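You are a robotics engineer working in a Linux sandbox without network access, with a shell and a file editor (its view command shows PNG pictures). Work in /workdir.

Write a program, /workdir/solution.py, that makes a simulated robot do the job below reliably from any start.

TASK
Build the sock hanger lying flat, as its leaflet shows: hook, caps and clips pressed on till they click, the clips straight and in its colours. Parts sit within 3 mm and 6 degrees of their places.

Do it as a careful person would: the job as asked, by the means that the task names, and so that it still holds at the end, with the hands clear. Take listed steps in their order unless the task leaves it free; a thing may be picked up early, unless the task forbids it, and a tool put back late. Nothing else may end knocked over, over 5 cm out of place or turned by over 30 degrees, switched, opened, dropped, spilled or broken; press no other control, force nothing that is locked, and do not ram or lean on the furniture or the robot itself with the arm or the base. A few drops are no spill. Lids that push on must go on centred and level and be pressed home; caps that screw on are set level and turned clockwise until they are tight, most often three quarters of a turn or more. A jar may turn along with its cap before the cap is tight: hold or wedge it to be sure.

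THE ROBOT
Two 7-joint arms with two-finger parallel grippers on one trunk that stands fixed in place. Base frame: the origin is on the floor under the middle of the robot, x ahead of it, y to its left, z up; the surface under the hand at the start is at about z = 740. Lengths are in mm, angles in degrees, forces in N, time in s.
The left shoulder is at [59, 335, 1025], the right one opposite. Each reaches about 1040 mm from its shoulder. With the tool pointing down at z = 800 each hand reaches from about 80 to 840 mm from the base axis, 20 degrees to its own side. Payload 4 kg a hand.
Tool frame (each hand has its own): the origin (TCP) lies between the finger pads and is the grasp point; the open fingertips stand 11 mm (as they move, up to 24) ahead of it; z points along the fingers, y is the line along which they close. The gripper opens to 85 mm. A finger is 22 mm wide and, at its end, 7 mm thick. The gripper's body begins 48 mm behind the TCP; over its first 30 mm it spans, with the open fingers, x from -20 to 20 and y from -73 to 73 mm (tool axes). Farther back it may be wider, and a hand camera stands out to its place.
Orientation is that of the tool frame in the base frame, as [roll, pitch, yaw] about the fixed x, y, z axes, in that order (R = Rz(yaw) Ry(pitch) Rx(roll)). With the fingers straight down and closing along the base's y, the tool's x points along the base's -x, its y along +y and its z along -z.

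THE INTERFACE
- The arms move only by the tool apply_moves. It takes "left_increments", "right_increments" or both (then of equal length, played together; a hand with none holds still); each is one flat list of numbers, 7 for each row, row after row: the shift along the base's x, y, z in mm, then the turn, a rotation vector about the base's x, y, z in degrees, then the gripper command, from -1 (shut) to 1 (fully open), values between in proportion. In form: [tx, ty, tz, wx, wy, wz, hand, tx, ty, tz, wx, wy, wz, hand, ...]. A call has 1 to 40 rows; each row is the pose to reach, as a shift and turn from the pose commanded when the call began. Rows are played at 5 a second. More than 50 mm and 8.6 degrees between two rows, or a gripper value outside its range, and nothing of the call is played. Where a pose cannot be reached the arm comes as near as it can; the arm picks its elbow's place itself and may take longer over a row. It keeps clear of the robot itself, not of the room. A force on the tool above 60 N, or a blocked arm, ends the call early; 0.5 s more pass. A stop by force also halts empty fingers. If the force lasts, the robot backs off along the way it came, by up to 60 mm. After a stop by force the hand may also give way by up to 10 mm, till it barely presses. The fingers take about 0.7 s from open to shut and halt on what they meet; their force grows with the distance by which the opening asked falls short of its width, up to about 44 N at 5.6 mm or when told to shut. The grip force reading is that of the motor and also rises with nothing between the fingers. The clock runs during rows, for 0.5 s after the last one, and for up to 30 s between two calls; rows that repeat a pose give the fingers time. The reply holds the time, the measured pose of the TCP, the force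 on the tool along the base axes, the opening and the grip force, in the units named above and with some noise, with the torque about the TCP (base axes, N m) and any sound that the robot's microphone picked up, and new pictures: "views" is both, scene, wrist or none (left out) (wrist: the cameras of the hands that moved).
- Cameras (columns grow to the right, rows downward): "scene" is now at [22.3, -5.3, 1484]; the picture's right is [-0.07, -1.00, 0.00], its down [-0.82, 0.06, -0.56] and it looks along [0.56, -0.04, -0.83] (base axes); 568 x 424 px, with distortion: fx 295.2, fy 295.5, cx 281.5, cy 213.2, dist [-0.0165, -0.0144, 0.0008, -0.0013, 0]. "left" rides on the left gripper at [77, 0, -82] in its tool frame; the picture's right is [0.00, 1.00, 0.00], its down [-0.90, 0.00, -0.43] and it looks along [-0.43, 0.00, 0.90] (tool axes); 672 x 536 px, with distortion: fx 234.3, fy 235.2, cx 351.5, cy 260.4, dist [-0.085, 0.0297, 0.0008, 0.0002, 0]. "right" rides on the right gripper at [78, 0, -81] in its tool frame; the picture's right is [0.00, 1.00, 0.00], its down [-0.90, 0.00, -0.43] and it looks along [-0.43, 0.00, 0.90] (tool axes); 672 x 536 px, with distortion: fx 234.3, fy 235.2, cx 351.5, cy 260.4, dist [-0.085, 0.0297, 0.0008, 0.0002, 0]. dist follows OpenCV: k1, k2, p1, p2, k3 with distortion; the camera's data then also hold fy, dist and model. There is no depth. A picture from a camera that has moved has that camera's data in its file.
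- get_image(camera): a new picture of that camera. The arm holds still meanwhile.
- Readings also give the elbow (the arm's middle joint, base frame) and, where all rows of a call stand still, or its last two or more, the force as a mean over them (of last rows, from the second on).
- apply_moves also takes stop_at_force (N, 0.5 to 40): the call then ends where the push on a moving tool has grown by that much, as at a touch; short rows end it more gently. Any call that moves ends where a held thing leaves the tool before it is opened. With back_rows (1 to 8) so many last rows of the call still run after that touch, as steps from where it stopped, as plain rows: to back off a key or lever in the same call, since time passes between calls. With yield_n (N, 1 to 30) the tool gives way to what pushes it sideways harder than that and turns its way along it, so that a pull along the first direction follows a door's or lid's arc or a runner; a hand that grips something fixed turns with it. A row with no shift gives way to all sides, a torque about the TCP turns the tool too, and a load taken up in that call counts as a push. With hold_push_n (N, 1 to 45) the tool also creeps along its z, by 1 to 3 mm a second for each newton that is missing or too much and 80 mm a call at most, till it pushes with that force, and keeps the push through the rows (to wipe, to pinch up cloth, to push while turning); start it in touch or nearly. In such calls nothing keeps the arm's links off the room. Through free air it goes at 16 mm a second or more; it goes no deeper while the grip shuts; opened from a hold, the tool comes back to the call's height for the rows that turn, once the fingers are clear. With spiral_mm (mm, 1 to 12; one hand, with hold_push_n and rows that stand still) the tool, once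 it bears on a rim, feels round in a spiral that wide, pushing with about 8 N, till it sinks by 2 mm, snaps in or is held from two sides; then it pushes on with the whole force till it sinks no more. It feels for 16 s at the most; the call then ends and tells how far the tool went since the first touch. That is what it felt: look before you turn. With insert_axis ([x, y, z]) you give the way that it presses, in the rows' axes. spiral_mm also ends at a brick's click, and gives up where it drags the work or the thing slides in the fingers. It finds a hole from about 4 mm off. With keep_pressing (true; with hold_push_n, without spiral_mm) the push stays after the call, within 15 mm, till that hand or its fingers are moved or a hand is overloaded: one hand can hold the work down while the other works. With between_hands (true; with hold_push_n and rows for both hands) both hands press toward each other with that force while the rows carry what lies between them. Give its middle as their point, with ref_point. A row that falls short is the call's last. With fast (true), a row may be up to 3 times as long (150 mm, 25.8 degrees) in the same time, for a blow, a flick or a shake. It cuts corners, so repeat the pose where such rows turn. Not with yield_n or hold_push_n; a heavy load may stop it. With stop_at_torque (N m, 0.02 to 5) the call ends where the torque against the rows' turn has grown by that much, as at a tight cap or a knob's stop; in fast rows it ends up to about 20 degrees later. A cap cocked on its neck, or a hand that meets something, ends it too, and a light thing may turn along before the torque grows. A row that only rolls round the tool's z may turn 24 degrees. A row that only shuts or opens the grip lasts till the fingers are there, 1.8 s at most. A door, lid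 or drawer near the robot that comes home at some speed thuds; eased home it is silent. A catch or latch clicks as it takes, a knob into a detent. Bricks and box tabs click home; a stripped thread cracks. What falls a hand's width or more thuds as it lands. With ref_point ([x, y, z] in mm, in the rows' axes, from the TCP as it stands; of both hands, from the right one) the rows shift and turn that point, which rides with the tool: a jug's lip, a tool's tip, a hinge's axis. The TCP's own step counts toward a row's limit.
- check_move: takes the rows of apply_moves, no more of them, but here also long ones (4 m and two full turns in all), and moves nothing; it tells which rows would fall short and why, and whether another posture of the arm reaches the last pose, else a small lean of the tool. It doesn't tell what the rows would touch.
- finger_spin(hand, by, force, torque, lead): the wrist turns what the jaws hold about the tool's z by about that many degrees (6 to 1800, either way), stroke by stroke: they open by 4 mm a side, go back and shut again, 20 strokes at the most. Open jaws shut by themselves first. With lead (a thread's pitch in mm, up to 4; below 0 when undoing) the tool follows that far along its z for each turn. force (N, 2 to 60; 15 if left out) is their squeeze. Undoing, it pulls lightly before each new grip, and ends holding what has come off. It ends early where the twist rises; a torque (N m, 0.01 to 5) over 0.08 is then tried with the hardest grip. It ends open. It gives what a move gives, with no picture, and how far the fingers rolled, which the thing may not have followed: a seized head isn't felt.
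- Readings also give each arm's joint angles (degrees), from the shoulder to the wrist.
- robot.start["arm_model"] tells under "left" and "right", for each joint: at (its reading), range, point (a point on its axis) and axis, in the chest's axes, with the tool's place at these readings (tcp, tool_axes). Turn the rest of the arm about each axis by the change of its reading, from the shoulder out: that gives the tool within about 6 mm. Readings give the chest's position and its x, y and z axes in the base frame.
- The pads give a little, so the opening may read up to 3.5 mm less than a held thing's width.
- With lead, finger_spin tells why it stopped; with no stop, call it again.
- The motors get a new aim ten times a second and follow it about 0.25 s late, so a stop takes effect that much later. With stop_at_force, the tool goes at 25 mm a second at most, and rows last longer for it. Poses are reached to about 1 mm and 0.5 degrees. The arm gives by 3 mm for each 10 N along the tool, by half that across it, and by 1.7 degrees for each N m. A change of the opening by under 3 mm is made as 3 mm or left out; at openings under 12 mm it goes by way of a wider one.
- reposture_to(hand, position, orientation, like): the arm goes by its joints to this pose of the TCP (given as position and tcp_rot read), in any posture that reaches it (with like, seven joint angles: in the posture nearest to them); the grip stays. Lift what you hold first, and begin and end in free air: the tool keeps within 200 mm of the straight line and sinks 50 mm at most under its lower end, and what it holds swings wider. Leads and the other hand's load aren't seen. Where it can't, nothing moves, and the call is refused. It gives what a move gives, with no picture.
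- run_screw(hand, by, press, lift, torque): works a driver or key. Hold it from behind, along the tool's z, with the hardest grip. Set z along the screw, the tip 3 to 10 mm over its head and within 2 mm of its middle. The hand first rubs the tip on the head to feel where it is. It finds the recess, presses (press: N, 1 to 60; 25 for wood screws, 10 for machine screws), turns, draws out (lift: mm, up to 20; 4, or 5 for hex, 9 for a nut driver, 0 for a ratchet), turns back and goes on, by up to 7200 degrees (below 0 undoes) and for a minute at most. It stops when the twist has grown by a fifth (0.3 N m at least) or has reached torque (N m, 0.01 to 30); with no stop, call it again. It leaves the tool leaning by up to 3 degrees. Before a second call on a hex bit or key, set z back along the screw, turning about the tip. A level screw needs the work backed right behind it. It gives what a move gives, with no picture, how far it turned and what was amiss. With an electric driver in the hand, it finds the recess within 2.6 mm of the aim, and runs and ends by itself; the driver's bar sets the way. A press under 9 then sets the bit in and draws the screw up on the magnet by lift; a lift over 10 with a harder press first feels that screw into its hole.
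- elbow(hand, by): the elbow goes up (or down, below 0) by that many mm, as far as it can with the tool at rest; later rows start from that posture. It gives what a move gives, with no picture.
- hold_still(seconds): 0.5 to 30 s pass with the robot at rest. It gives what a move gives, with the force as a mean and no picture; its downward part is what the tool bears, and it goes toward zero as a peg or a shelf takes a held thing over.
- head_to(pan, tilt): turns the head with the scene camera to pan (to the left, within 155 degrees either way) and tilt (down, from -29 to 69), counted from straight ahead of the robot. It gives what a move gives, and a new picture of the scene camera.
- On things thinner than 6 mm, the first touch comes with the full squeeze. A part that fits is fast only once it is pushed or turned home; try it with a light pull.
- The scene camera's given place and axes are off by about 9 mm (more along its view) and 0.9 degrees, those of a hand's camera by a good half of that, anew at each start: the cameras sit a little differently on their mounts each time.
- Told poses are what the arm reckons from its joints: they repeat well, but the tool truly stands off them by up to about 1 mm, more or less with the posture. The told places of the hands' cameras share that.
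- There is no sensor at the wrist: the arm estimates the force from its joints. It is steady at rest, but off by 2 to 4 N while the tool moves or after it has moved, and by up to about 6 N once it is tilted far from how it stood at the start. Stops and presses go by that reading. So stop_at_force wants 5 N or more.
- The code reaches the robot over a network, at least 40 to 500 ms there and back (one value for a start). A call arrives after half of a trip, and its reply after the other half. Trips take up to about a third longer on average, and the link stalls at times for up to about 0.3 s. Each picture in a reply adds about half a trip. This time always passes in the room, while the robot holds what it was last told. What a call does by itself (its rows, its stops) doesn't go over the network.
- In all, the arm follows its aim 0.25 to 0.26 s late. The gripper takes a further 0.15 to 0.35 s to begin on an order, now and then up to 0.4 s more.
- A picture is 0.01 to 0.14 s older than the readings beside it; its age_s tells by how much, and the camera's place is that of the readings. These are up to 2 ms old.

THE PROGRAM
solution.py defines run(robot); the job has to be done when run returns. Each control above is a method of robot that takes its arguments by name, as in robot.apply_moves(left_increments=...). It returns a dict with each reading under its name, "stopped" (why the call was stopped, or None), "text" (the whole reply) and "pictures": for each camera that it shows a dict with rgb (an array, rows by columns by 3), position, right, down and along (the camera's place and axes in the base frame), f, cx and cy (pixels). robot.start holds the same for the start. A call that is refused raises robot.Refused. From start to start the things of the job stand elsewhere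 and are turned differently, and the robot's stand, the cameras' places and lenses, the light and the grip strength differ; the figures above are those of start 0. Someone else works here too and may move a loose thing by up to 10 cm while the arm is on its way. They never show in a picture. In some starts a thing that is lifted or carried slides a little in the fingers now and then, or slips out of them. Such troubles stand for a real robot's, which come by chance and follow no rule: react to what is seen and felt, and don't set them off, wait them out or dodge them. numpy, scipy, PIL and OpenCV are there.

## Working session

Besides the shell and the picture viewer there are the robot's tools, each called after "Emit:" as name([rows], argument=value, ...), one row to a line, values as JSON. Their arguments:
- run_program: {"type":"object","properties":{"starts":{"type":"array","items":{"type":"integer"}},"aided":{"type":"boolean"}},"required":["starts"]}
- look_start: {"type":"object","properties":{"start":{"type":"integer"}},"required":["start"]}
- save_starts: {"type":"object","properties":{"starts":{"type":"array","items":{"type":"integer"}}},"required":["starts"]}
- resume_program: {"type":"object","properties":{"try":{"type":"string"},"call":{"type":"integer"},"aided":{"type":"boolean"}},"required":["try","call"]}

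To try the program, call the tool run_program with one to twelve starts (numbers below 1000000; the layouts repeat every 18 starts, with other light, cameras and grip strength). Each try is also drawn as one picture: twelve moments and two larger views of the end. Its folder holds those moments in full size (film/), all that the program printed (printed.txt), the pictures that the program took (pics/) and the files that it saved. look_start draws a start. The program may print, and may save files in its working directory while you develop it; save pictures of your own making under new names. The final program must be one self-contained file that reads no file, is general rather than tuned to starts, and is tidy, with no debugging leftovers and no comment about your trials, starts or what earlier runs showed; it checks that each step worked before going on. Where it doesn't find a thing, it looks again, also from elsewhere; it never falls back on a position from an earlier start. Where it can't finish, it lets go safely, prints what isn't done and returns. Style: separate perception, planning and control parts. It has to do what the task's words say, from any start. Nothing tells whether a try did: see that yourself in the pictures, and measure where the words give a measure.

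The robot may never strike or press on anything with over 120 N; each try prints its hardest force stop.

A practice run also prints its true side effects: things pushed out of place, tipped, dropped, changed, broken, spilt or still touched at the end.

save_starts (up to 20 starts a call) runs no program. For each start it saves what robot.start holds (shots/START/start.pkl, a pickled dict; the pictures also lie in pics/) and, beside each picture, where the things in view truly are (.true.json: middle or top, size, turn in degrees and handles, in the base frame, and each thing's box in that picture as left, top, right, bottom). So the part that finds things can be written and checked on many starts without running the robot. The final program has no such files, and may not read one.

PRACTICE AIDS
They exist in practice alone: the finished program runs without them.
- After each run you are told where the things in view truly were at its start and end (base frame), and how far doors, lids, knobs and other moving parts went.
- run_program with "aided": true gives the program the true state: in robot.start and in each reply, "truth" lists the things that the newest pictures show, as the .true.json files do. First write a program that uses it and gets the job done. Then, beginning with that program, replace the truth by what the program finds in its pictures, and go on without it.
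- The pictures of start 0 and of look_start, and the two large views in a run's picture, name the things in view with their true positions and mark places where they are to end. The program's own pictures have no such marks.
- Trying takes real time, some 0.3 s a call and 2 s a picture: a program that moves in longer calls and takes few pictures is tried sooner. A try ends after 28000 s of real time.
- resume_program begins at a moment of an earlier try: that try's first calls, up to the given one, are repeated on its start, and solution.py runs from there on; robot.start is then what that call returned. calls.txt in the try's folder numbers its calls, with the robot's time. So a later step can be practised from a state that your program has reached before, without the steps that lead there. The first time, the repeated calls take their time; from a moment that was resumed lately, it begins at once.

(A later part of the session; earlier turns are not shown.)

```bash
cd /workdir && cat src/30_scene.py src/62_scout.py
```

```text
# ======================================================================================
# Perception: what is known of the scene
# ======================================================================================

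class Scene:
    """Where the board, the leaflet, the loose parts and the growing hanger are."""

    def __init__(self, board, rim, frame):
        self.board, self.rim, self.leaflet = board, rim, None
        self.frame, self.bar = Part('frame', 'white', frame), None
        self.loose, self.steps = [self.frame], []
        self.fresh = []  # the loose parts that the last picture showed closely
        self.passed_on = None  # the part that was laid down last
        self.mirages = []  # what seemed a part from afar but not from close by, since anything was last moved or sought

    @property
    def level(self):
        return self.board[2, 3]

    @property
    def slots(self):
        return [slot for step in self.steps for slot in step]

    def missing(self, kind):
        return [slot for slot in self.slots if slot.kind == kind and not slot.filled]

    def lacks(self, kind, colour=None):
        return not self.steps or any(colour in (None, slot.colour) for slot in self.missing(kind))

    def next_slots(self):
        """The empty slots of the first step that isn't finished."""
        return next((empty for step in self.steps if (empty := [slot for slot in step if not slot.filled])), [])

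    @property
    def linked(self):
        return len(self.missing('link')) < len(END_PINS)

    def slot_of(self, kind):
        return next(slot for slot in self.slots if slot.kind == kind)

    def rail(self, kind):
        return {'frame': self.frame, 'bar': self.bar}.get(kind)

    @property
    def rails(self):
        """The frame and the bar, once they have been put in their places."""
        return [self.rail(slot.kind) for slot in self.slots if slot.kind in FACES and slot.filled]

    def place(self, slot):
        return (self.board if slot.base == 'board' else self.rail(slot.base).pose) @ slot.seat

    def offset(self, rail):
        """How the frame or the bar lies in the axes of its place."""
        return inverse(self.place(self.slot_of(rail.kind))) @ rail.pose

    def askew(self, slot):
        """By how much a mounted part has swung about its pin. A link shows it by where the bar is."""
        if slot.kind != 'link' or not slot.filled:
            return slot.askew
        x, y, _ = apply(inverse(self.frame.pose) @ self.bar.pose, [0, slot.seat[1, 3], 0])
        return np.degrees(np.arctan2(slot.seat[1, 3] - y, -x))

    def swung(self, slot):
        """The pose in which a slot's part really lies."""
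        pin = [RAIL_SPACING / 2 if slot.kind == 'link' else 0, 0, 0]
        return self.place(slot) @ turned_about(np.eye(4), pin, self.askew(slot) * UP)

    def built(self):
        return [self.rail(slot.kind) or Part(slot.kind, slot.colour, self.swung(slot), slot=slot)
                for slot in self.slots if slot.filled]

    def planned(self, site=None):
        """The parts of the finished hanger: where it is being built, or with its frame at another site."""
        poses, parts = {'board': self.board}, []
        if site is None and self.slot_of('frame').filled:
            site = self.frame.pose
        for slot in self.slots:
            poses[slot.kind] = site if slot.kind == 'frame' and site is not None else poses[slot.base] @ slot.seat
            parts.append(Part(slot.kind, slot.colour, poses[slot.kind]))
        return parts

    def relief(self, parts):
        return Relief(self.board, self.rim, parts)

    def others(self, part):
        return self.built() + [other for other in self.loose if other is not part]

    def obstacles(self, part, more=()):
        """The relief among which a part is handled; what sits on the frame goes along with that."""
        riders = [] if part is self.frame else self.built()
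        return self.relief([*riders, *more, *(other for other in self.loose if other is not part)])

    def fill(self, slot, part):
        slot.filled = True
        if slot.kind == 'bar':
            self.bar = part
        if part in self.loose:
            self.loose.remove(part)

    def loosen(self, rail):
        """Counts the frame or the bar among the loose parts again."""
        self.slot_of(rail.kind).filled, self.bar = False, None if rail is self.bar else self.bar
        self.loose.append(rail)

    def take(self, part):
        self.loose.remove(part)
        self.fresh, self.mirages = [], []
        part.handled, part.misses, part.tried, part.slot, part.presses = part.handled + 1, 0, (), None, 0

    def observe(self, view, focus, radius, held=None):
        """Brings the loose parts around a point up to date."""
        def wanted(points):
            return np.linalg.norm((points - focus)[..., :2], axis=-1) < radius

        known = self.built() + ([held] if held else [])
        relief, found = self.relief(self.built()), []
        hidden = grown(view.mask(LEAFLET_STAND, self.leaflet), 6)
        for kind, colour in [('clip', colour) for colour in CLIP_COLOURS] + [('bar', 'teal')]:
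            if self.lacks(kind, colour):
                alike = [part for part in known if part.colour == colour]
                found += find_by_colour(view, relief, colour, wanted, hidden | view.silhouette(alike))
        found = [part for part in found if part.kind != 'hook' or self.may_be_hook(view, part)]
        outside = [part for part in self.loose if not wanted(part.middle)]
        hidden |= view.silhouette([*known, *found, *outside, self.frame])
        for kind, find in (('link', find_links), ('cap', find_caps)):
            if self.lacks(kind):
                found += find(view, relief, wanted, hidden)
                hidden |= view.silhouette(found)
        for slot in self.next_slots():
            if slot.kind not in FACES and not held and wanted(place_of(self.place(slot))):
                found = self.with_threaded(view, slot, found)
        self.merge(view, focus, [part for part in found if view.share(part) > 0.8])

    def may_be_hook(self, view, part):
        """Whether a part is the loose hook rather than an end of the bar whose rest is out of view."""
        bar = view.silhouette([other for other in self.loose if other.kind == 'bar'])
        return self.lacks('hook') and bar[view.mask(SHAPES['hook'], part.pose)].mean() < 0.6

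    def with_threaded(self, view, slot, found):
        """The parts found, amended if one sits loosely on a slot's pin: it would seem to lie on top of that."""
        place = self.place(slot)
        near = [part for part in found if part.kind == slot.kind and distance(part.pose, place) < 14]
        likely = is_capped(view, place) if slot.kind == 'cap' else any(
            part.colour == slot.colour and (part.rest == 0 or part.kind == 'link') for part in near)
        error = self.seat_error(view, slot) if likely else None
        if error is None or np.hypot(*error[:2, 3]) > 3:
            return found
        return [part for part in found if part not in near] + [Part(slot.kind, slot.colour, place @ error, slot=slot)]

    def merge(self, view, focus, found):
        def is_close(part):
            return np.linalg.norm((part.middle - focus)[:2]) < 50

        def matches(part, others):
            return [other for other in others
                    if other.name == part.name and np.linalg.norm(other.middle - part.middle) < 30]

        self.fresh = []
        for old in [part for part in self.loose if part is not self.frame]:
            if near := matches(old, found):
                new = min(near, key=lambda new: np.linalg.norm(new.middle - old.middle))
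                found.remove(new)
                laid_on_side = old.kind == 'cap' and old.handled and old.rest == new.rest == 1
                if laid_on_side and abs(wrap(new.yaw - old.yaw)) > 90:  # its two ends look alike from the side
                    new.pose = turned_about(new.pose, new.middle, 180 * UP)
                self.fresh += [old] * bool(is_close(old))
                old.pose, old.rest, old.score, old.slot = new.pose, new.rest, new.score, new.slot
            elif is_close(old) and view.share(old) > 0.8:
                self.loose.remove(old)
                self.mirages.append(old)
        self.loose += [new for new in found if is_close(new) or not matches(new, self.mirages)]

    def track(self, view, rail, held=None):
        """Follows the frame or the bar as it shifts a little. Returns how well it was seen."""
        load = view.silhouette([held] if held else [], 3)
        hidden = load | view.silhouette([part for part in self.others(rail) if part is not rail], 3)
        targets = [(view, FACES[rail.kind], FACE_COLOURS[rail.kind], hidden)]
        linked = [slot.seat[1, 3] for slot in self.slots if slot.kind == 'link' and slot.filled]
        for slot in self.slots:
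            if slot.kind == 'cap' and slot.base == rail.kind and slot.seat[1, 3] in linked:
                shape, colour = (SHAPES['cap'], 'black') if slot.filled else (BARE_PIN, rail.colour)
                targets.append((view, [apply(slot.seat, solid) for solid in shape], colour, load))
        below = apply(inverse(rail.pose), place_of(view.pose))[1]
        pose, found = fit(targets, rail.pose, rail.pose @ shift(0, below), [3, 3, 1, 0, 0, 1.5], [8, 5, 3, 2, 2])
        if found > 0.5:
            rail.pose = at_height(pose, self.level)
            self.draw_along(self.bar if rail is self.frame else self.frame)
        return found

    def draw_along(self, rail):
        """Keeps the frame or the bar as far from the other as the links do."""
        if not self.lacks('link'):
            stretch = distance(self.frame.pose, self.bar.pose) - RAIL_SPACING
            rail.pose = rail.pose @ shift((stretch - np.clip(stretch, -2, 2)) * (1 if rail is self.bar else -1))

    def work_lies_still(self, view, held=None):
        """Whether the frame and the bar lie about where they did, as far as a view shows them."""
        return all([self.track(view, rail, held) > 0.7 for rail in self.rails if view.share(rail) > 0.3])

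    def seat_error(self, view, slot):
        """How a mounted part lies in the axes of its place, or None if it isn't seen there."""
        place, swivels = self.place(slot), slot.kind in ('hook', 'clip')
        spread, best, error = [1.5, 1.5, 0, 0, 0, 0 if slot.kind == 'cap' else 6], 0.4, None
        for angle in sorted(range(-63, 64, 9), key=abs) if swivels else (0,):
            start = self.swung(slot) @ turn(z=angle)
            pose, found = fit([(view, SHAPES[slot.kind], slot.colour, None)], start, start, spread, [8, 5, 3, 2, 2])
            if found > best and (angle == 0 or distance(pose, place) < 3):
                best, error = found + 0.05, inverse(place) @ pose
            if best > 0.7:
                break
        if swivels and error is not None:
            slot.askew = heading(error)
        return error

    def lies_on_pins(self, view, slot, error):
        """Whether a link lies in its place, with the bar's pin standing up through its eye."""
        if error is None or np.hypot(*error[:2, 3]) > 3.5 or abs(heading(error)) > 4:
            return False
        pin = apply(self.place(slot) @ error, [[[-RAIL_SPACING / 2, 0, z] for z in range(7, 13)]])
        return sample(view.matte('teal'), view.pixels(pin)).mean() > 0.5

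    def locate_work(self, view):
        """Finds the frame and the bar anew in a view from high up. Returns whether they were found."""
        if self.track(view, self.frame) < 0.7:
            pose = find_rail([view], self.board, 'frame', 'white')
            if pose is None:
                return False
            self.frame.pose = pose
        if self.bar and self.track(view, self.bar) < 0.7:
            if not self.linked:
                self.loosen(self.bar)
            else:
                pose = find_rail([view], self.board, 'bar', 'teal', heading(self.frame.pose) + np.arange(-30, 31, 2))
                self.bar.pose = self.bar.pose if pose is None else pose
        return all(self.track(view, rail) > 0.6 for rail in (self.frame, self.bar) if rail)


# ======================================================================================
# Control: taking the cameras to where they see what is needed
# ======================================================================================

INSPECTION_STOPS = np.array([[85, 0, 0], [-40, 85, 0], [-40, -85, 0], [-125, -85, 0], [-125, 85, 0]])  # frame's axes


class Scout:
    """Builds up the scene and keeps it up to date."""

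    def __init__(self, arms):
        self.arms, self.scene, self.searches = arms, None, 0

    def view_of(self, point, gap, yaws=(0,), pitch=12.0, roll=0.0, ray=-27.0):
        """A picture of a point by the working hand, or None if it can't get there."""
        arm = self.arms.working
        arm.opening = FULL_OPENING
        for yaw in yaws:
            for pose in arm.reach.viewpoints(np.asarray(point, float), gap, yaw, pitch, roll, ray):
                if arm.try_going(arm.raised(pose, self.scene.level)):
                    return arm.look()
        return None

    def view_by_either(self, *arguments, **options):
        for arm in self.arms:
            self.arms.use(arm.side)
            view = self.view_of(*arguments, **options)
            if view:
                return view
        return None

    def find_workplace(self):
        for ahead, pitch in ((380, 20), (460, 35), (420, 5)):
            views = []
            for arm in self.arms:
                arm.go_upright(shift(ahead, 280 * arm.reach.outward, 1000) @ tool_axes(0, pitch))
                views.append(arm.look())
            board = find_board(views)
            if board is None:
                continue
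            for view in views:
                view.camera.cast = measure_cast(view, board)
            frame = find_rail(views, board, 'frame', 'white')
            if frame is not None:
                return Scene(board, 40.0, frame)
        raise Trouble('the board with the frame is nowhere to be seen')

    def survey(self, side):
        """Looks over one half of the table, and learns from the frame how that hand's camera sits."""
        scene, arm = self.scene, self.arms.use(side)
        outward, first_mount = arm.reach.outward, arm.camera.mount
        for _ in range(3):
            views = [self.view_of(apply(scene.board, [ahead, 280 * outward, 0]), 330, pitch=pitch, ray=-pitch)
                     for ahead, pitch in ((-30, 0), (70, 15))]
            views += [self.view_of(apply(scene.frame.pose, [25, 0, 10]), gap, [yaw * outward], 10, roll * outward, -10)
                      for gap, yaw, roll in ((250, -70, 0), (250, 60, 0), (220, 0, -25), (160, 0, 0), (300, 0, 0))]
            views = [view for view in views if view]
            frame, found = calibrate(views, scene.frame.pose)
            if found > 0.8:
                arm.camera.calibrated = True
                scene.frame.pose = frame
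                return views
            arm.camera.mount = first_mount
            frame = find_rail(views[-1:], scene.board, 'frame', 'white')
            scene.frame.pose = scene.frame.pose if frame is None else frame
        raise Trouble(f"the {side} camera's pictures of the frame don't agree")

    def read_leaflet(self):
        """Finds the leaflet and reads the clips' colours from it."""
        scene = self.scene
        for aside in (0, -120, 120):
            view = self.view_of(apply(scene.board, [190, aside, 0]), 260, pitch=18, ray=0)
            scene.leaflet = view and find_leaflet(view, scene.board)
            if scene.leaflet is None:
                continue
            self.arms.set_room(leaflet=scene.leaflet, leaflet_width=LEAFLET_WIDTH + 20)
            scene.observe(view, apply(scene.board, [190, aside, 0]), 250)
            plan = apply(scene.leaflet, on_leaflet(PLAN_MIDDLE, 30.0))
            for arm, gap in itertools.product(self.arms, (180, 160, 200)):
                self.arms.use(arm.side)
                view = self.view_of(plan, gap, [heading(scene.leaflet)], pitch=20, ray=5)
                leaflet = view and find_leaflet(view, scene.board)
                colours = leaflet is not None and read_colours(view, leaflet)
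                if colours:
                    return colours
        raise Trouble("the leaflet can't be read")

    def explore(self):
        """Finds the board, the leaflet and the parts."""
        scene = self.scene = self.find_workplace()
        self.arms.set_room(middle=scene.board[1, 3], half_width=TABLE_WIDTH / 2 - 10,
                           leaflet=scene.board @ shift(BOARD_DEPTH / 2 + 40, 0, -BOARD_THICKNESS))
        for arm, other in itertools.permutations(self.arms):
            arm.reach.set_room(other_hand=place_of(other.reach.parking) + [30, 0, 0])
        views, levels = [], []
        for side in SIDES:
            views += self.survey(side)
            levels.append(scene.frame.pose[2, 3] + FACE_SEEMS_LOWER)
        scene.board = level_fit(views, BOARD, 'wood', at_height(scene.board, np.mean(levels)), [10, 5, 3])[0]
        scene.rim = find_rim(views, scene.board)
        scene.frame.pose = at_height(scene.frame.pose, scene.level)
        scene.steps = building_steps(*self.read_leaflet())
        for view in views:
            height = view.pose[2, 3] - scene.level
            if height > 270:
                scene.observe(view, place_of(view.pose), 0.95 * height)
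        scene.fresh = []

    def look_around(self, point, gap, radius, yaw=0.0):
        """Brings what is known around a point up to date. Returns the picture, or None."""
        scene, view = self.scene, self.view_of(point, gap, yaw + np.array([0, 45, -45, 90, -90, 180]))
        if not view:
            return None
        if scene.relief(scene.built()).space(np.asarray(point)) < 25 and not scene.work_lies_still(view):
            raise Trouble('the work has moved')
        scene.observe(view, point, radius)
        return view

    def look_at(self, part, yaw):
        if part is self.scene.frame:
            self.review()
            self.scene.fresh = [part]
        elif not self.look_around(part.middle, 290 if part.kind == 'bar' else 185, 110, yaw):
            raise Trouble(f"the {part.name} can't be seen")

    def overviews(self, site):
        """Pictures from above of the hanger's site, each from elsewhere, and the point that they look at."""
        middle = apply(site, [-40, 0, 0])
        for gap, yaw in ((290, 0), (350, 30), (350, -30)):
            view = self.view_by_either(middle, gap, [yaw, yaw + 45, yaw - 45], pitch=10, ray=-18)
            if view:
                yield view, middle

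    def review(self):
        """Looks at the whole work."""
        for view, middle in self.overviews(self.scene.frame.pose):
            if self.scene.locate_work(view):
                return self.scene.observe(view, middle, 240)
        raise Trouble("the work can't be found")

    def review_site(self, site):
        for view, middle in self.overviews(site):
            return self.scene.observe(view, middle, 240)
        raise Trouble("the new site can't be seen")

    def search(self, first_stops, is_enough):
        """Goes over the table, each time from elsewhere, till enough is known. Returns whether it is."""
        self.searches, self.scene.mirages = self.searches + 1, []
        stops = [apply(self.scene.board, [x, y, 0]) for y in (0, 220, 440, -220, -440) for x in (-120, 20, 170)]
        for point in first_stops + stops:
            self.arms.use(nearer_side(point))
            self.look_around(point, 250 - 25 * (self.searches % 3), 170, yaw=40 * (self.searches % 3 - 1))
            if is_enough():
                return True
        return False

    def inspect(self):
        """Looks closely at the built hanger. Returns how each part lies in its place: None if it isn't seen there."""
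        scene, errors, shears = self.scene, {}, []
        stops = apply(scene.frame.pose, INSPECTION_STOPS)
        nearest = {slot: np.argmin(np.linalg.norm(stops - apply(scene.place(slot), MIDDLES[slot.kind]), axis=1))
                   for slot in scene.slots if slot.kind not in FACES}
        for number, stop in enumerate(stops):
            view = self.view_by_either(stop, 200, heading(scene.frame.pose) + np.array([0, 30, -30]), ray=-12)
            slots = [slot for slot in nearest if nearest[slot] == number]
            found = {rail.kind: scene.track(view, rail) if view else 0.0 for rail in (scene.frame, scene.bar)}
            if min(found[slot.base] for slot in slots) < 0.5:
                raise Trouble('the work has moved')
            if min(found.values()) > 0.7 and any(slot.kind == 'link' for slot in slots):
                shears.append(scene.offset(scene.bar))
            errors.update({slot: scene.seat_error(view, slot) for slot in slots})
        if not shears:
            raise Trouble("the bar and the frame can't be seen together")
        bar = scene.slot_of('bar')
        errors[bar] = halfway(shears[0], shears[-1])
        scene.bar.pose = scene.place(bar) @ errors[bar]
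        return errors
```

```bash
cd /workdir && sed -n 1,290p src/44_plan.py
```

```text
# ======================================================================================
# Planning: grasps, and which part goes where next
# ======================================================================================

FINGER_THICKNESS = 7.0
FINGER = np.array([[x, y, -back] for x in np.linspace(-11, 11, 9)
                   for y, back in ((0, 0), (3.5, 0), (7.5, 0), (7.5, 9), (9, 18), (19, 31), (30, 45))])
BODY = np.array([[x, y, z] for x in (-20, 0, 20) for y, z in ((0, -47), (40, -47), (40, -24), (58, -55), (75, -85))]
                + [[x, y, z] for x, z in ((55, -82), (100, -66), (110, -90)) for y in (0, 24)], float)
CARRY_HEIGHT = 42.0  # of anything's lowest point above the board
RELEASE_GAP = 9.0  # by how much the fingers open to let go
MOUNT_PITCHES = (12, 20, 4, -6, 28)
MOUNT_HOLDS = {  # how far along a part it is held for mounting, how high the fingertips are and how wide it is there
    'hook': (0.0, 7.3, 15.0), 'link': (0.0, 2.5, 12.0), 'cap': (0.0, 2.0, 16.0), 'clip': (-22.0, 2.7, 18.6)}
SQUARING_HOLDS = {'hook': (52.0, 4.0, 51.6), 'link': (0.0, 2.5, 12.0), 'clip': (-52.0, 4.0, 15.5)}
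STATIONS = {  # where else it can be held, across its length
    'frame': [(0, -22), (0, 22)], 'bar': [(0, 0), (0, -46), (0, 46), (0, -93), (0, 93)], 'hook': [(0, 0), (52, 0)],
    'link': [(0, 0), (12, 0), (-12, 0)], 'clip': [(-24, 0), (-44, 0), (-58, 0)], 'cap': [(0, 0)]}
HOVERS = {  # where a held part waits beside its seat, so that the camera sees both: ahead and outward
    'hook': (-60, 0), 'link': (-40, 35), 'cap': (0, 25), 'clip': (-16, 0)}
HOVER_HEIGHT = 22.0
STRAIGHT = {'hook': 2.0, 'clip': 2.5, 'link': 0.75}  # a part that is more askew is straightened
MOST_SAG = {'hook': 7.0, 'link': 6.0, 'cap': 6.0, 'clip': 3.0}  # in the fingers, of a part that is to be mounted
MOST_NUDGES, MOST_TURNS, MOST_PRESSES = 5, 5, 2  # for each part
REMOVAL_HEIGHT = 80.0  # the hanger is lifted so high that what leans on it slips off
GRASP_PITCHES = (8, -4, 20, -16, 32, -28, 42)  # a leaning hand reaches farther
GRASP_ROLLS = ((0, 2.0), (10, 1.0), (15, 1.0), (19, 1.0), (24, 1.0), (0, 0.3))  # each with the fingertips' clearance
GRASP_GAPS = ((13, 13), (8, 8), (5, 5), (3, 13), (13, 3), (3, 3))  # between a part and the fingers as they come down
SNUG_GAP = 6.0  # the least that they add up to


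@lru_cache(maxsize=200)
def hand_points(width, opening, margin=0.0):
    """Points on the hand's underside while its fingers go from one opening to another."""
    half = np.vstack([FINGER * [1 + margin / 11, 1, 1] + [0, gap / 2, finger_reach(gap)]
                      for gap in np.linspace(width, opening + 2 * margin, 4)] + [BODY])
    return np.vstack([half, half * [1, -1, 1]])


def headroom(relief, tool, points):
    points = apply(tool, points)
    return float((points[:, 2] - relief.at(points)).min())


def fingers_on(point, pitch, width, yaw=0.0, roll=0.0):
    """The tool's pose with the pads on both sides of a point and their lowest corner at its height."""
    sense = 1.0 if pitch >= 0 else -1.0
    return (shift(*point) @ turn(z=yaw) @ turn(x=roll) @ shift(-sense * 11 * max(0.0, 1 - abs(pitch) / 45))
            @ tool_axes(0, pitch) @ shift(sense * 11, 0, -finger_reach(width)))


def mount_hold(kind, pitch):
    """The tool's pose in the axes of a part that it is to mount."""
    along, height, width = MOUNT_HOLDS[kind]
    tool = fingers_on((along, 0, height), pitch, width)
    if kind == 'clip':  # as near to the eye as the rail lets the fingers come
        tool = shift(-RAIL_WIDTH / 2 - 1.7 - apply(tool, [11, 0, finger_reach(width)])[0]) @ tool
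    return tool


def hover_pose(slot, place):
    ahead, outward = HOVERS[slot.kind]
    return place @ shift(ahead, outward * np.sign(slot.seat[1, 3]), HOVER_HEIGHT)


@dataclass
class Hold:
    """How the hand works on a mounted part, in the axes of its place."""
    tool: np.ndarray
    opening: float = 0.0
    point: np.ndarray = None  # where the fingertips bear


def pressing_holds(kind):
    """Holds in which the shut fingertips rest on a part, as near to its pin as they can without touching that."""
    if kind == 'cap':
        return [Hold(fingers_on((0, 0, 12), pitch, 0), point=12 * UP) for pitch in (0, 8, 16, 24)]
    sense, pitches = (1, (4, 10, 20, 30)) if kind == 'hook' else (-1, (-8, -2, 4))
    tools = [shift(sense * (5.8 + 4 * max(0.0, sense * np.tan(np.radians(pitch)))), 0, 14)
             @ tool_axes(0, pitch) @ shift(sense * 11, 0, -finger_reach(0)) for pitch in pitches]
    return [Hold(tool, point=apply(tool, [-11 * np.sign(pitch), 0, finger_reach(0)]))
            for tool, pitch in zip(tools, pitches)]


def squaring_holds(kind):
    """Holds by which a mounted part can be turned about its pin."""
    along, height, width = SQUARING_HOLDS[kind]
    return [hold for gap in (14, 8) for pitch in MOUNT_PITCHES for hold in (
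        Hold(fingers_on((along, 0, height), pitch, width), width + gap),
        Hold(mount_hold(kind, pitch), MOUNT_HOLDS[kind][2] + gap))]


def sits_well(error):
    """Whether a part lies within what the job allows."""
    return error is not None and np.hypot(*error[:2, 3]) < 3 and abs(heading(error)) < 6


def nearer_side(point):
    return 'left' if point[1] > 0 else 'right'


def both_sides(first):
    return sorted(SIDES, key=lambda side: side != first)


def first_of(plans):
    return next(filter(None, plans), None)


class PinSearch:
    """Where to try next for a pin that was missed: the likeliest place that no touch has ruled out."""
    STEP, SCATTER, CAPTURE = 0.1, 1.1, 0.9

    def __init__(self):
        self.offsets = TopView((0, 0, 0), (4, 4), self.STEP).points
        self.odds = np.exp(-np.linalg.norm(self.offsets, axis=2) / self.SCATTER)

    def next_offset(self):
        odds = cv2.GaussianBlur(self.odds, (0, 0), 0.6 * self.CAPTURE / self.STEP)
        return self.offsets[np.unravel_index(np.argmax(odds), odds.shape)]

    def missed(self, offset):
        self.odds *= 0.02 + ramp(np.linalg.norm((self.offsets - offset)[..., :2], axis=2), self.CAPTURE, 0.6)


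def alike_poses(part):
    """The poses in which a part would look as it does."""
    turns = range(0, 360, 360 if part.rest == 1 else {'cap': 30, 'link': 180}.get(part.kind, 360))
    axis = part.lean[:3, 2]
    return sorted((turned_about(part.pose, part.middle, axis * angle) for angle in turns),
                  key=lambda pose: abs(replace(part, pose=pose).yaw))


def squared(pose, point, across):
    """A part's pose after the jaws have turned its nearest axis onto the line along which they close."""
    cosines = across @ pose[:3, :3]
    nearest = np.argmax(np.abs(cosines))
    twist = np.cross(pose[:3, nearest] * np.sign(cosines[nearest]), across)
    return turned_about(pose, point, np.degrees(twist / np.sinc(np.arcsin(min(1.0, np.linalg.norm(twist))) / np.pi)))


@dataclass
class Handling:
    """How a part is held to be laid down again."""
    attitude: np.ndarray  # in which it is let go
    rest: int  # in which it then lands
    stations: list
    leans: list  # the hand's yaw against the part, and its pitch
    height: float = -2.0  # of the fingertips above the part's underside, at least
    gap: float = RELEASE_GAP
    roll: float = 0.0  # of the hand, to either side
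    clearance: float = 2.0  # under the fingertips

    def landing(self, kind, pose, level):
        """The pose in which a part comes to lie: it falls about its lowest corner."""
        foot = HULLS[kind][np.argmin(apply(pose, HULLS[kind])[:, 2])]
        flat = lying(kind, self.rest, 0, 0, heading(pose @ inverse(self.attitude)), level)
        return shift(*(apply(pose, foot) - apply(flat, foot))[:2]) @ flat


def either_way(pitches):
    return [(yaw, pitch) for pitch in pitches for yaw in (0, 180)]


def carrying(part):
    """Moves a part as it lies."""
    return Handling(RESTS[part.kind][part.rest], part.rest, STATIONS[part.kind], either_way(GRASP_PITCHES))


def rolling(axis, stations, height):
    """Rolls a long part off its side, as far as lets its edge meet the board just before the lower finger."""
    lean = np.degrees(np.arctan2(FINGER_THICKNESS, height)) + 3
    return Handling(turn(*lean * np.array(axis)), 0, stations, either_way((0, 14, -14)), height, gap=6.0)


def toppling(rest):
    """Takes the hook by its top as it stands on its edge, and leans it so far that it falls the right way up."""
    attitude = turn(x=-45 * np.sign(RESTS['hook'][rest][2, 1])) @ RESTS['hook'][rest]
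    return Handling(attitude, 0, [(54, 0), (60, 0), (48, 0)], either_way((0, 14, -14, 28)), 37.0, gap=6.0)


def upending(sense, station):
    """Swings a part that lies upside down over its eye, and stands it on that, leaning the right way."""
    leans = [(90 - 90 * sense, pitch) for pitch in (58, 50, 66)]
    return Handling(turn(y=65 * sense), 0, [station], leans, gap=2 * RELEASE_GAP)


TIPPINGS = {  # for each rest but the upright one
    ('cap', 1): Handling(turn(y=14), 0, STATIONS['cap'], [(0, -26), (180, 50)]),
    ('cap', 2): Handling(turn(y=104), 1, STATIONS['cap'], [(0, -26), (180, 50)]),
    ('bar', 1): rolling((0, 1, 0), STATIONS['bar'], 11.0),
    ('bar', 2): rolling((0, -1, 0), STATIONS['bar'], 11.0),
    ('bar', 3): replace(rolling((0, 1, 0), STATIONS['bar'][1:], 11.0), height=-2.0, roll=20, clearance=1.0),
    ('link', 1): rolling((1, 0, 0), STATIONS['link'], 8.5),
    ('clip', 1): rolling((1, 0, 0), [(-46, 0), (-54, 0)], 10.5),
    ('clip', 2): rolling((-1, 0, 0), [(-46, 0), (-54, 0)], 10.5),
    ('clip', 3): upending(1, (-56, 0)),
    ('link', 2): upending(1, (-12, 0)),
    ('hook', 1): upending(-1, (52, 0)),
    ('hook', 2): toppling(2),
    ('hook', 3): toppling(3)}


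def next_hold(part):
    """About how the hand will come for a part."""
    if part.rest == 0 and part.kind in MOUNT_HOLDS:
        return part.pose @ mount_hold(part.kind, MOUNT_PITCHES[0])
    handling = TIPPINGS[part.kind, part.rest] if part.rest else carrying(part)
    flip, pitch = handling.leans[0]
    point = apply(part.pose, [*handling.stations[0], MIDDLES[part.kind][2]])
    return fingers_on(point, pitch, 16, part.yaw + flip + (90 if part.kind in FACES else 0))


@dataclass
class Grasp:
    part: Part
    tool: np.ndarray
    grip: np.ndarray  # the part's pose in the tool frame once the jaws have shut
    width: float
    opening: float
    handling: Handling

    def holds(self, width):
        """Whether shut fingers that stand so wide apart have the part between them."""
        return width > max(3.0, self.width / 2 - 2)

    @property
    def sink(self):
        """How much higher the hand has to stay till its fingers are nearly shut, if one hangs lower."""
        return (self.opening - self.width - SNUG_GAP) / 2 * abs(self.tool[2, 1])


@dataclass
class Plan:
    side: str
    grasp: Grasp
    slot: Slot = None  # where the part is mounted
    target: np.ndarray = None  # or else its pose when it is let go

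    @property
    def part(self):
        return self.grasp.part

    @property
    def tool(self):
        return self.grasp.tool


@dataclass
class Nudge:
    """A plan to slide a part along under the shut fingertips."""
    side: str
    part: Part
    tool: np.ndarray
    stroke: np.ndarray


@dataclass
class Removal:
    """A plan to lift the capped hanger by its bar, and to set it down at another site."""
    side: str
    grasp: Grasp
    motion: np.ndarray


def mount_grasps(part, pitch, relief):
    """Grasps from which an upright part can go straight onto its pin."""
    width = MOUNT_HOLDS[part.kind][2]
    for pose in alike_poses(part):
        pose = lying(part.kind, 0, *part.middle[:2], heading(pose), part.middle[2] - MIDDLES[part.kind][2])
        tool = pose @ mount_hold(part.kind, pitch)
        for gap in (16, 10, SNUG_GAP):
            if headroom(relief, tool, hand_points(width, width + gap, 1.5)) > 1.2:
                yield Grasp(part, tool, inverse(tool) @ pose, width, width + gap, carrying(part))
                break


def any_grasps(part, relief, handling):
    """All grasps by which a part can be handled so, the best first."""
    kind, rolls, rated = part.kind, {handling.roll, -handling.roll}, []
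    for pose, (rank, station) in itertools.product(alike_poses(part), enumerate(handling.stations)):
        yaw = replace(part, pose=pose).yaw + (90 if kind in FACES else 0)
        axes = shift(*apply(pose, [*station, MIDDLES[kind][2]])) @ turn(z=yaw)
        points = apply(inverse(axes) @ pose, CLOUDS[kind])
        points = points[(np.abs(points[:, 0]) < 10) & (np.abs(points[:, 1]) < 28)]
        width = float(np.ptp(points[:, 1]))
        middle = apply(axes, [0, (points[:, 1].min() + points[:, 1].max()) / 2, 0])
        bottom, top = axes[2, 3] + points[:, 2].min(), axes[2, 3] + points[:, 2].max()
```

```bash
cd /workdir && sed -n 291,540p src/44_plan.py
```

```text
        for (order, (flip, pitch)), lean in itertools.product(enumerate(handling.leans), rolls):
            centred = fingers_on((*middle[:2], 0), pitch, width, yaw + flip, lean)
            slant, held = abs(centred[2, 1]) / 2, squared(pose, middle, centred[:3, 1])
            for left, right in GRASP_GAPS:
                tool = shift(*axes[:3, 1] * (left - right) / 2) @ centred
                room = min(headroom(relief, tool, hand_points(width, width + gap, 1.5)) + slant * (gap - SNUG_GAP)
                           for gap in (left + right, SNUG_GAP))
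                height = max(handling.clearance - room, bottom + handling.height)
                if top - height < max(3.5, 2 + slant * width):
                    continue
                grasp = Grasp(part, shift(z=height) @ tool, inverse(shift(z=height) @ centred) @ held,
                              width, width + left + right, handling)
                drop = apply(let_go_at(grasp, handling.attitude, 0.0), HULLS[kind])[:, 2].min()
                if drop < 8:
                    rated.append((4 * max(0.0, 7 - top + height) + 15 / left + 15 / right + rank + order / 4 + drop
                                  + abs(wrap(yaw + flip)) / 90
                                  + sum(3 for other in part.tried if distance(tool, other) < 8), grasp))
    return [grasp for _, grasp in sorted(rated, key=lambda pair: pair[0])]


def lies_sideways(tool):
    """Whether one finger is under what the hand holds."""
    return abs(tool[2, 1]) > 0.5


def let_go_at(grasp, pose, level):
    """A held part's pose, raised or lowered till it or the hand just meets a level.

    The fingers need room to open, unless one lies under the part: that one stays down, and only the other gives way.
    """
    tool = pose @ inverse(grasp.grip)
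    gap, room = (0, 0) if lies_sideways(tool) else (grasp.handling.gap, 1)
    hand = apply(tool, hand_points(grasp.width, grasp.width + gap))
    return shift(z=level - min(apply(pose, HULLS[grasp.part.kind])[:, 2].min(), hand[:, 2].min() - room)) @ pose


class Planner:
    """Chooses the next part, the arm and the grasp, and where the part goes."""
    PLACE_TOLERANCE = {'frame': (12.0, 4.0), 'bar': (3.0, 0.8)}

    def __init__(self, scene, reaches):
        self.scene, self.reaches = scene, reaches
        self.site = None  # to which the frame is to go, with all that is on it

    def in_place(self, rail, slack=1.0):
        """Whether the frame or the bar lies well enough for the next step."""
        offset = self.scene.offset(rail)
        far, askew = slack * np.array(self.PLACE_TOLERANCE[rail.kind])
        return rail.rest == 0 and np.hypot(*offset[:2, 3]) < far and abs(heading(offset)) < askew

    def strayed_rails(self):
        """The frame or the bar if it has left its place before a link holds them together."""
        return [rail for rail in self.scene.rails if not self.scene.linked and not self.in_place(rail, 2.5)]

    def part_to_press(self):
        """A part that sits on its pin but hasn't clicked, or None. One that won't click is taken off again."""
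        return first_of(part for part in self.scene.loose
                        if part.slot and part.kind != 'link' and part.presses < MOST_PRESSES)

    def link_to_turn(self, slack):
        """The link by which the bar is to be brought square, or None. The one that has swung outward has more room."""
        scene = self.scene
        links = [slot for slot in scene.slots if slot.kind == 'link' and not scene.lacks('link')
                 and slot.turns < MOST_TURNS and abs(scene.askew(slot)) > slack * STRAIGHT['link']]
        return min(links, key=lambda slot: (slot.turns // 2, scene.askew(slot) * slot.seat[1, 3]), default=None)

    def resting_place(self, grasp, side):
        """Where to lay a held part down, out of the way if that can be."""
        for keep_free in ([] if grasp.part.kind in FACES else self.scene.planned(self.site), []):
            target = self.free_spot(grasp, side, keep_free)
            if target is not None:
                return target
        raise Trouble(f'there is no room for the {grasp.part.name}')

    def loose_in_turn(self):
        return sorted(self.scene.loose, key=lambda part: (part.failures, part not in self.scene.fresh))

    def next_plan(self, slots, side):
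        """What to do next toward filling the slots, or None if no part for them is known or can be taken."""
        scene, sides, loose = self.scene, both_sides(side), self.loose_in_turn()
        plan = self.make_room(sides)
        if plan:
            return plan
        pairs = [(part, slot) for part in loose for slot in slots if part.name == f'{slot.colour} {slot.kind}']
        for _, equals in itertools.groupby(pairs, key=lambda pair: pair[0].failures):
            equals = sorted(equals, key=lambda pair: (
                pair[0] not in scene.fresh, nearer_side(pair[0].middle) != side,
                np.linalg.norm(pair[0].middle - place_of(scene.place(pair[1])))))
            plan = (first_of(self.direct(part, slot, sides) for part, slot in equals)
                    or first_of(self.by_way_of_the_board(part, slot) for part, slot in equals))
            if plan:
                return plan
        return first_of(self.nudge(part, sides) for part, _ in pairs)

    def make_room(self, sides):
        """A plan that clears the hanger's site, or else takes the hanger to a better one; None if there is no need."""
        scene, stuck = self.scene, []
        for _ in range(4):
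            planned = scene.planned(self.site)
            zone = scene.relief(planned)
            intruders = [part for part in self.loose_in_turn() if self.intrudes(part, zone)]
            for part in intruders:
                plan = self.transfer(part, sides, planned) or self.nudge(part, sides)
                if plan:
                    return plan
            if scene.lacks('cap') or not intruders and self.site is None and self.is_backed(zone):
                return None
            if not intruders and self.site is not None and (plan := self.removal(sides)):
                return plan
            stuck += intruders
            self.site = self.better_site(stuck)
        self.site = None
        return None

    def intrudes(self, part, zone):
        """Whether a part lies where the hanger is to be, and isn't about to go into it."""
        awaited = part.kind in FACES or part is self.scene.passed_on and self.site is None
        return not awaited and part.failures < 6 and zone.crowds(part)

    def is_backed(self, relief):
        """Whether the board lies under all the pins on which a clip is still to be pressed."""
        return all(relief.beyond_board(place_of(self.scene.place(slot))) < -8 for slot in self.scene.missing('clip'))

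    def better_site(self, stuck):
        """A site on the board that is well away from the stuck parts, and from as many others as can be."""
        scene = self.scene
        middle = scene.place(scene.slot_of('frame'))
        work, zone = scene.relief(scene.built()), scene.relief(scene.planned(middle))
        stuck = stuck + list(filter(work.crowds, scene.loose))

        def cost(aside):
            back = middle @ shift(0, -aside) @ inverse(middle)
            gaps = {part: zone.space(apply(back @ part.pose, CLOUDS[part.kind][::5])).min() for part in scene.loose}
            return (abs(aside) + 60 * sum(gap < ROOM_ROUND_WORK for gap in gaps.values())
                    + 30 * sum(max(0, 3 * ROOM_ROUND_WORK - gaps[part]) for part in stuck))

        return middle @ shift(0, min(range(-260, 261, 20), key=cost))

    def removal(self, sides):
        scene = self.scene
        motion = self.site @ inverse(scene.frame.pose)
        relief = scene.relief([part for part in scene.others(None) if part is not scene.bar])
        for grasp, side in itertools.product(any_grasps(scene.bar, relief, carrying(scene.bar))[:40], sides):
            if all(self.reaches[side].allows(tool, REMOVAL_HEIGHT) for tool in (grasp.tool, motion @ grasp.tool)):
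                return Removal(side, grasp, motion)
        return None

    def direct(self, part, slot, sides):
        """A plan that takes a part straight to its slot."""
        scene, place = self.scene, self.scene.place(slot)
        relief = scene.obstacles(part)
        if part.rest or part.hemmed_in:
            return None
        if slot.kind in FACES:
            for grasp, side in itertools.product(any_grasps(part, relief, carrying(part))[:40], sides):
                target = let_go_at(grasp, place, scene.level)
                if self.reaches[side].allows(grasp.tool) and self.reaches[side].allows(target @ inverse(grasp.grip)):
                    return Plan(side, grasp, target=target)
            return None
        uncertain = part.kind == 'link' and not relief.bears(part)
        if slope(part.lean) > 3 or uncertain or part.doubted:
            return None
        for pitches, side in itertools.product((MOUNT_PITCHES[:3], MOUNT_PITCHES[3:]), sides):
            reach = self.reaches[side]
            for pitch in pitches:
                hold = mount_hold(slot.kind, pitch)
                if reach.allows(place @ hold, 15) and reach.allows(hover_pose(slot, place) @ hold, 25):
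                    for grasp in mount_grasps(part, pitch, relief):
                        if reach.allows(grasp.tool):
                            return Plan(side, grasp, slot)
        return None

    def by_way_of_the_board(self, part, slot):
        """A plan that lays a part down where and how it is easier to take for its slot."""
        place = self.scene.place(slot)
        next_side = nearer_side(place_of(place))
        keep_free = [] if slot.kind == 'bar' else [Part(slot.kind, slot.colour, place)]
        return self.transfer(part, both_sides(next_side), keep_free, next_side)

    def nudge(self, part, sides):
        """A plan that slides a part to where the fingers have more room."""
        relief, points = self.scene.obstacles(part), apply(part.pose, CLOUDS[part.kind])
        shifts = TopView((0, 0, 0), (24, 24), 4).points.reshape(-1, 3)
        ways = points[::7] + np.array([0, 0.3, 0.6, 1.0])[:, None, None, None] * shifts[:, None]
        from_edge = relief.beyond_board(ways) * np.sign(relief.beyond_board(part.middle))
        spaces = np.clip(np.minimum(relief.space(ways), from_edge), 0, 14)
        blocked = (spaces[1:] == 0).mean(2).max(0) > (spaces[0] == 0).mean() + 0.03
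        gains = (spaces[1:] - spaces[0]).mean((0, 2)) * ~blocked * relief.on_table(ways[-1]).all(1)
        if gains.max() < 1.5 or part.nudges >= MOST_NUDGES:
            return None
        stroke, yaw = shifts[np.argmax(gains)], part.yaw + (90 if part.kind in FACES else 0)
        stations = np.roll(STATIONS[part.kind], part.nudges + 1, 0)
        for station, (flip, pitch), side in itertools.product(stations, either_way((0, 12, 24, -12, 36)), sides):
            x, y, _ = apply(part.pose, [*station, MIDDLES[part.kind][2]])
            top = points[np.hypot(*(points[:, :2] - (x, y)).T) < 12, 2].max()
            tool = fingers_on((x, y, top), pitch, 0, yaw + flip)
            if all(headroom(relief, pose, hand_points(0, 0)) > -1 and self.reaches[side].allows(pose)
                   for pose in (tool, shift(*stroke) @ tool)):
                return Nudge(side, part, tool, stroke)
        return None

    def transfer(self, part, sides, keep_free, next_side=None):
        if part.hemmed_in:
            return None
        relief = self.scene.obstacles(part)
        ways = [TIPPINGS[part.kind, part.rest]] if part.rest else []
        ways += [replace(carrying(part), roll=roll, clearance=clearance) for roll, clearance in GRASP_ROLLS]
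        for handling in ways:
            grasps = any_grasps(part, relief, handling)
            for some, side in itertools.product((grasps[:12], grasps[12:]), sides):
                for grasp in itertools.islice((grasp for grasp in some if self.reaches[side].allows(grasp.tool)), 6):
                    target = self.free_spot(grasp, side, keep_free, next_side)
                    if target is not None:
                        return Plan(side, grasp, target=target)
        return None

    def free_spot(self, grasp, side, keep_free, next_side=None):
        """The pose in which to let a held part go on the board, well within the reach of the arm that takes it next."""
        scene, part, handling, options = self.scene, grasp.part, grasp.handling, []
        giver, taker = self.reaches[side], self.reaches[next_side or side]
        standing, reserved = scene.obstacles(part), scene.obstacles(part, keep_free)
        spots = apply(scene.board, TopView((0, 0, 0), (156, 420), 12).points.reshape(-1, 3))
        spots = spots[reserved.space(spots) > 16]
        for yaw in heading(scene.board) + np.arange(-180, 180, 30):
            pose = let_go_at(grasp, turn(z=yaw) @ handling.attitude, 0.0)
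            landed = replace(part, pose=handling.landing(part.kind, pose, 0.0), rest=handling.rest)
            pose, landed.pose = (shift(*-landed.middle[:2]) @ each for each in (pose, landed.pose))
            tool, again = pose @ inverse(grasp.grip), next_hold(landed)
            footprint = spots[:, None] + apply(landed.pose, CLOUDS[part.kind][::40])
            hand = apply(tool, hand_points(grasp.width, grasp.width + handling.gap))
            hand = spots[:, None] + np.vstack([hand[hand[:, 2] < 30][::3], place_of(tool)])
            space = np.minimum(reserved.space(footprint).min(1), standing.space(hand).min(1) + 7)
            wrists = spots + apply(tool, WRIST_IN_TOOL)
            cost = (4 * np.maximum(0, 26 - space) + 0.5 * giver.strain(wrists)
                    + taker.strain(spots + apply(again, WRIST_IN_TOOL))
                    + 0.15 * abs(yaw) + 0.04 * np.linalg.norm(spots - part.middle, axis=1))
            usable = ((space > 12) & (standing.beyond_board(footprint).max(1) < -8)
                      & (giver.stretch(wrists) < Reach.LONGEST - 8))
            options += [(cost[i], shift(*spots[i]), pose, again)
                        for i in np.argsort(cost + 1e6 * ~usable)[[0, 8, 40, 120]] if usable[i]]
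        options.sort(key=lambda option: option[0])
        for takers in ([taker], [giver], []):
            for _, spot, pose, again in options:
                if giver.allows(spot @ pose @ inverse(grasp.grip)) and all(arm.allows(spot @ again) for arm in takers):
                    return spot @ pose
        return None
```

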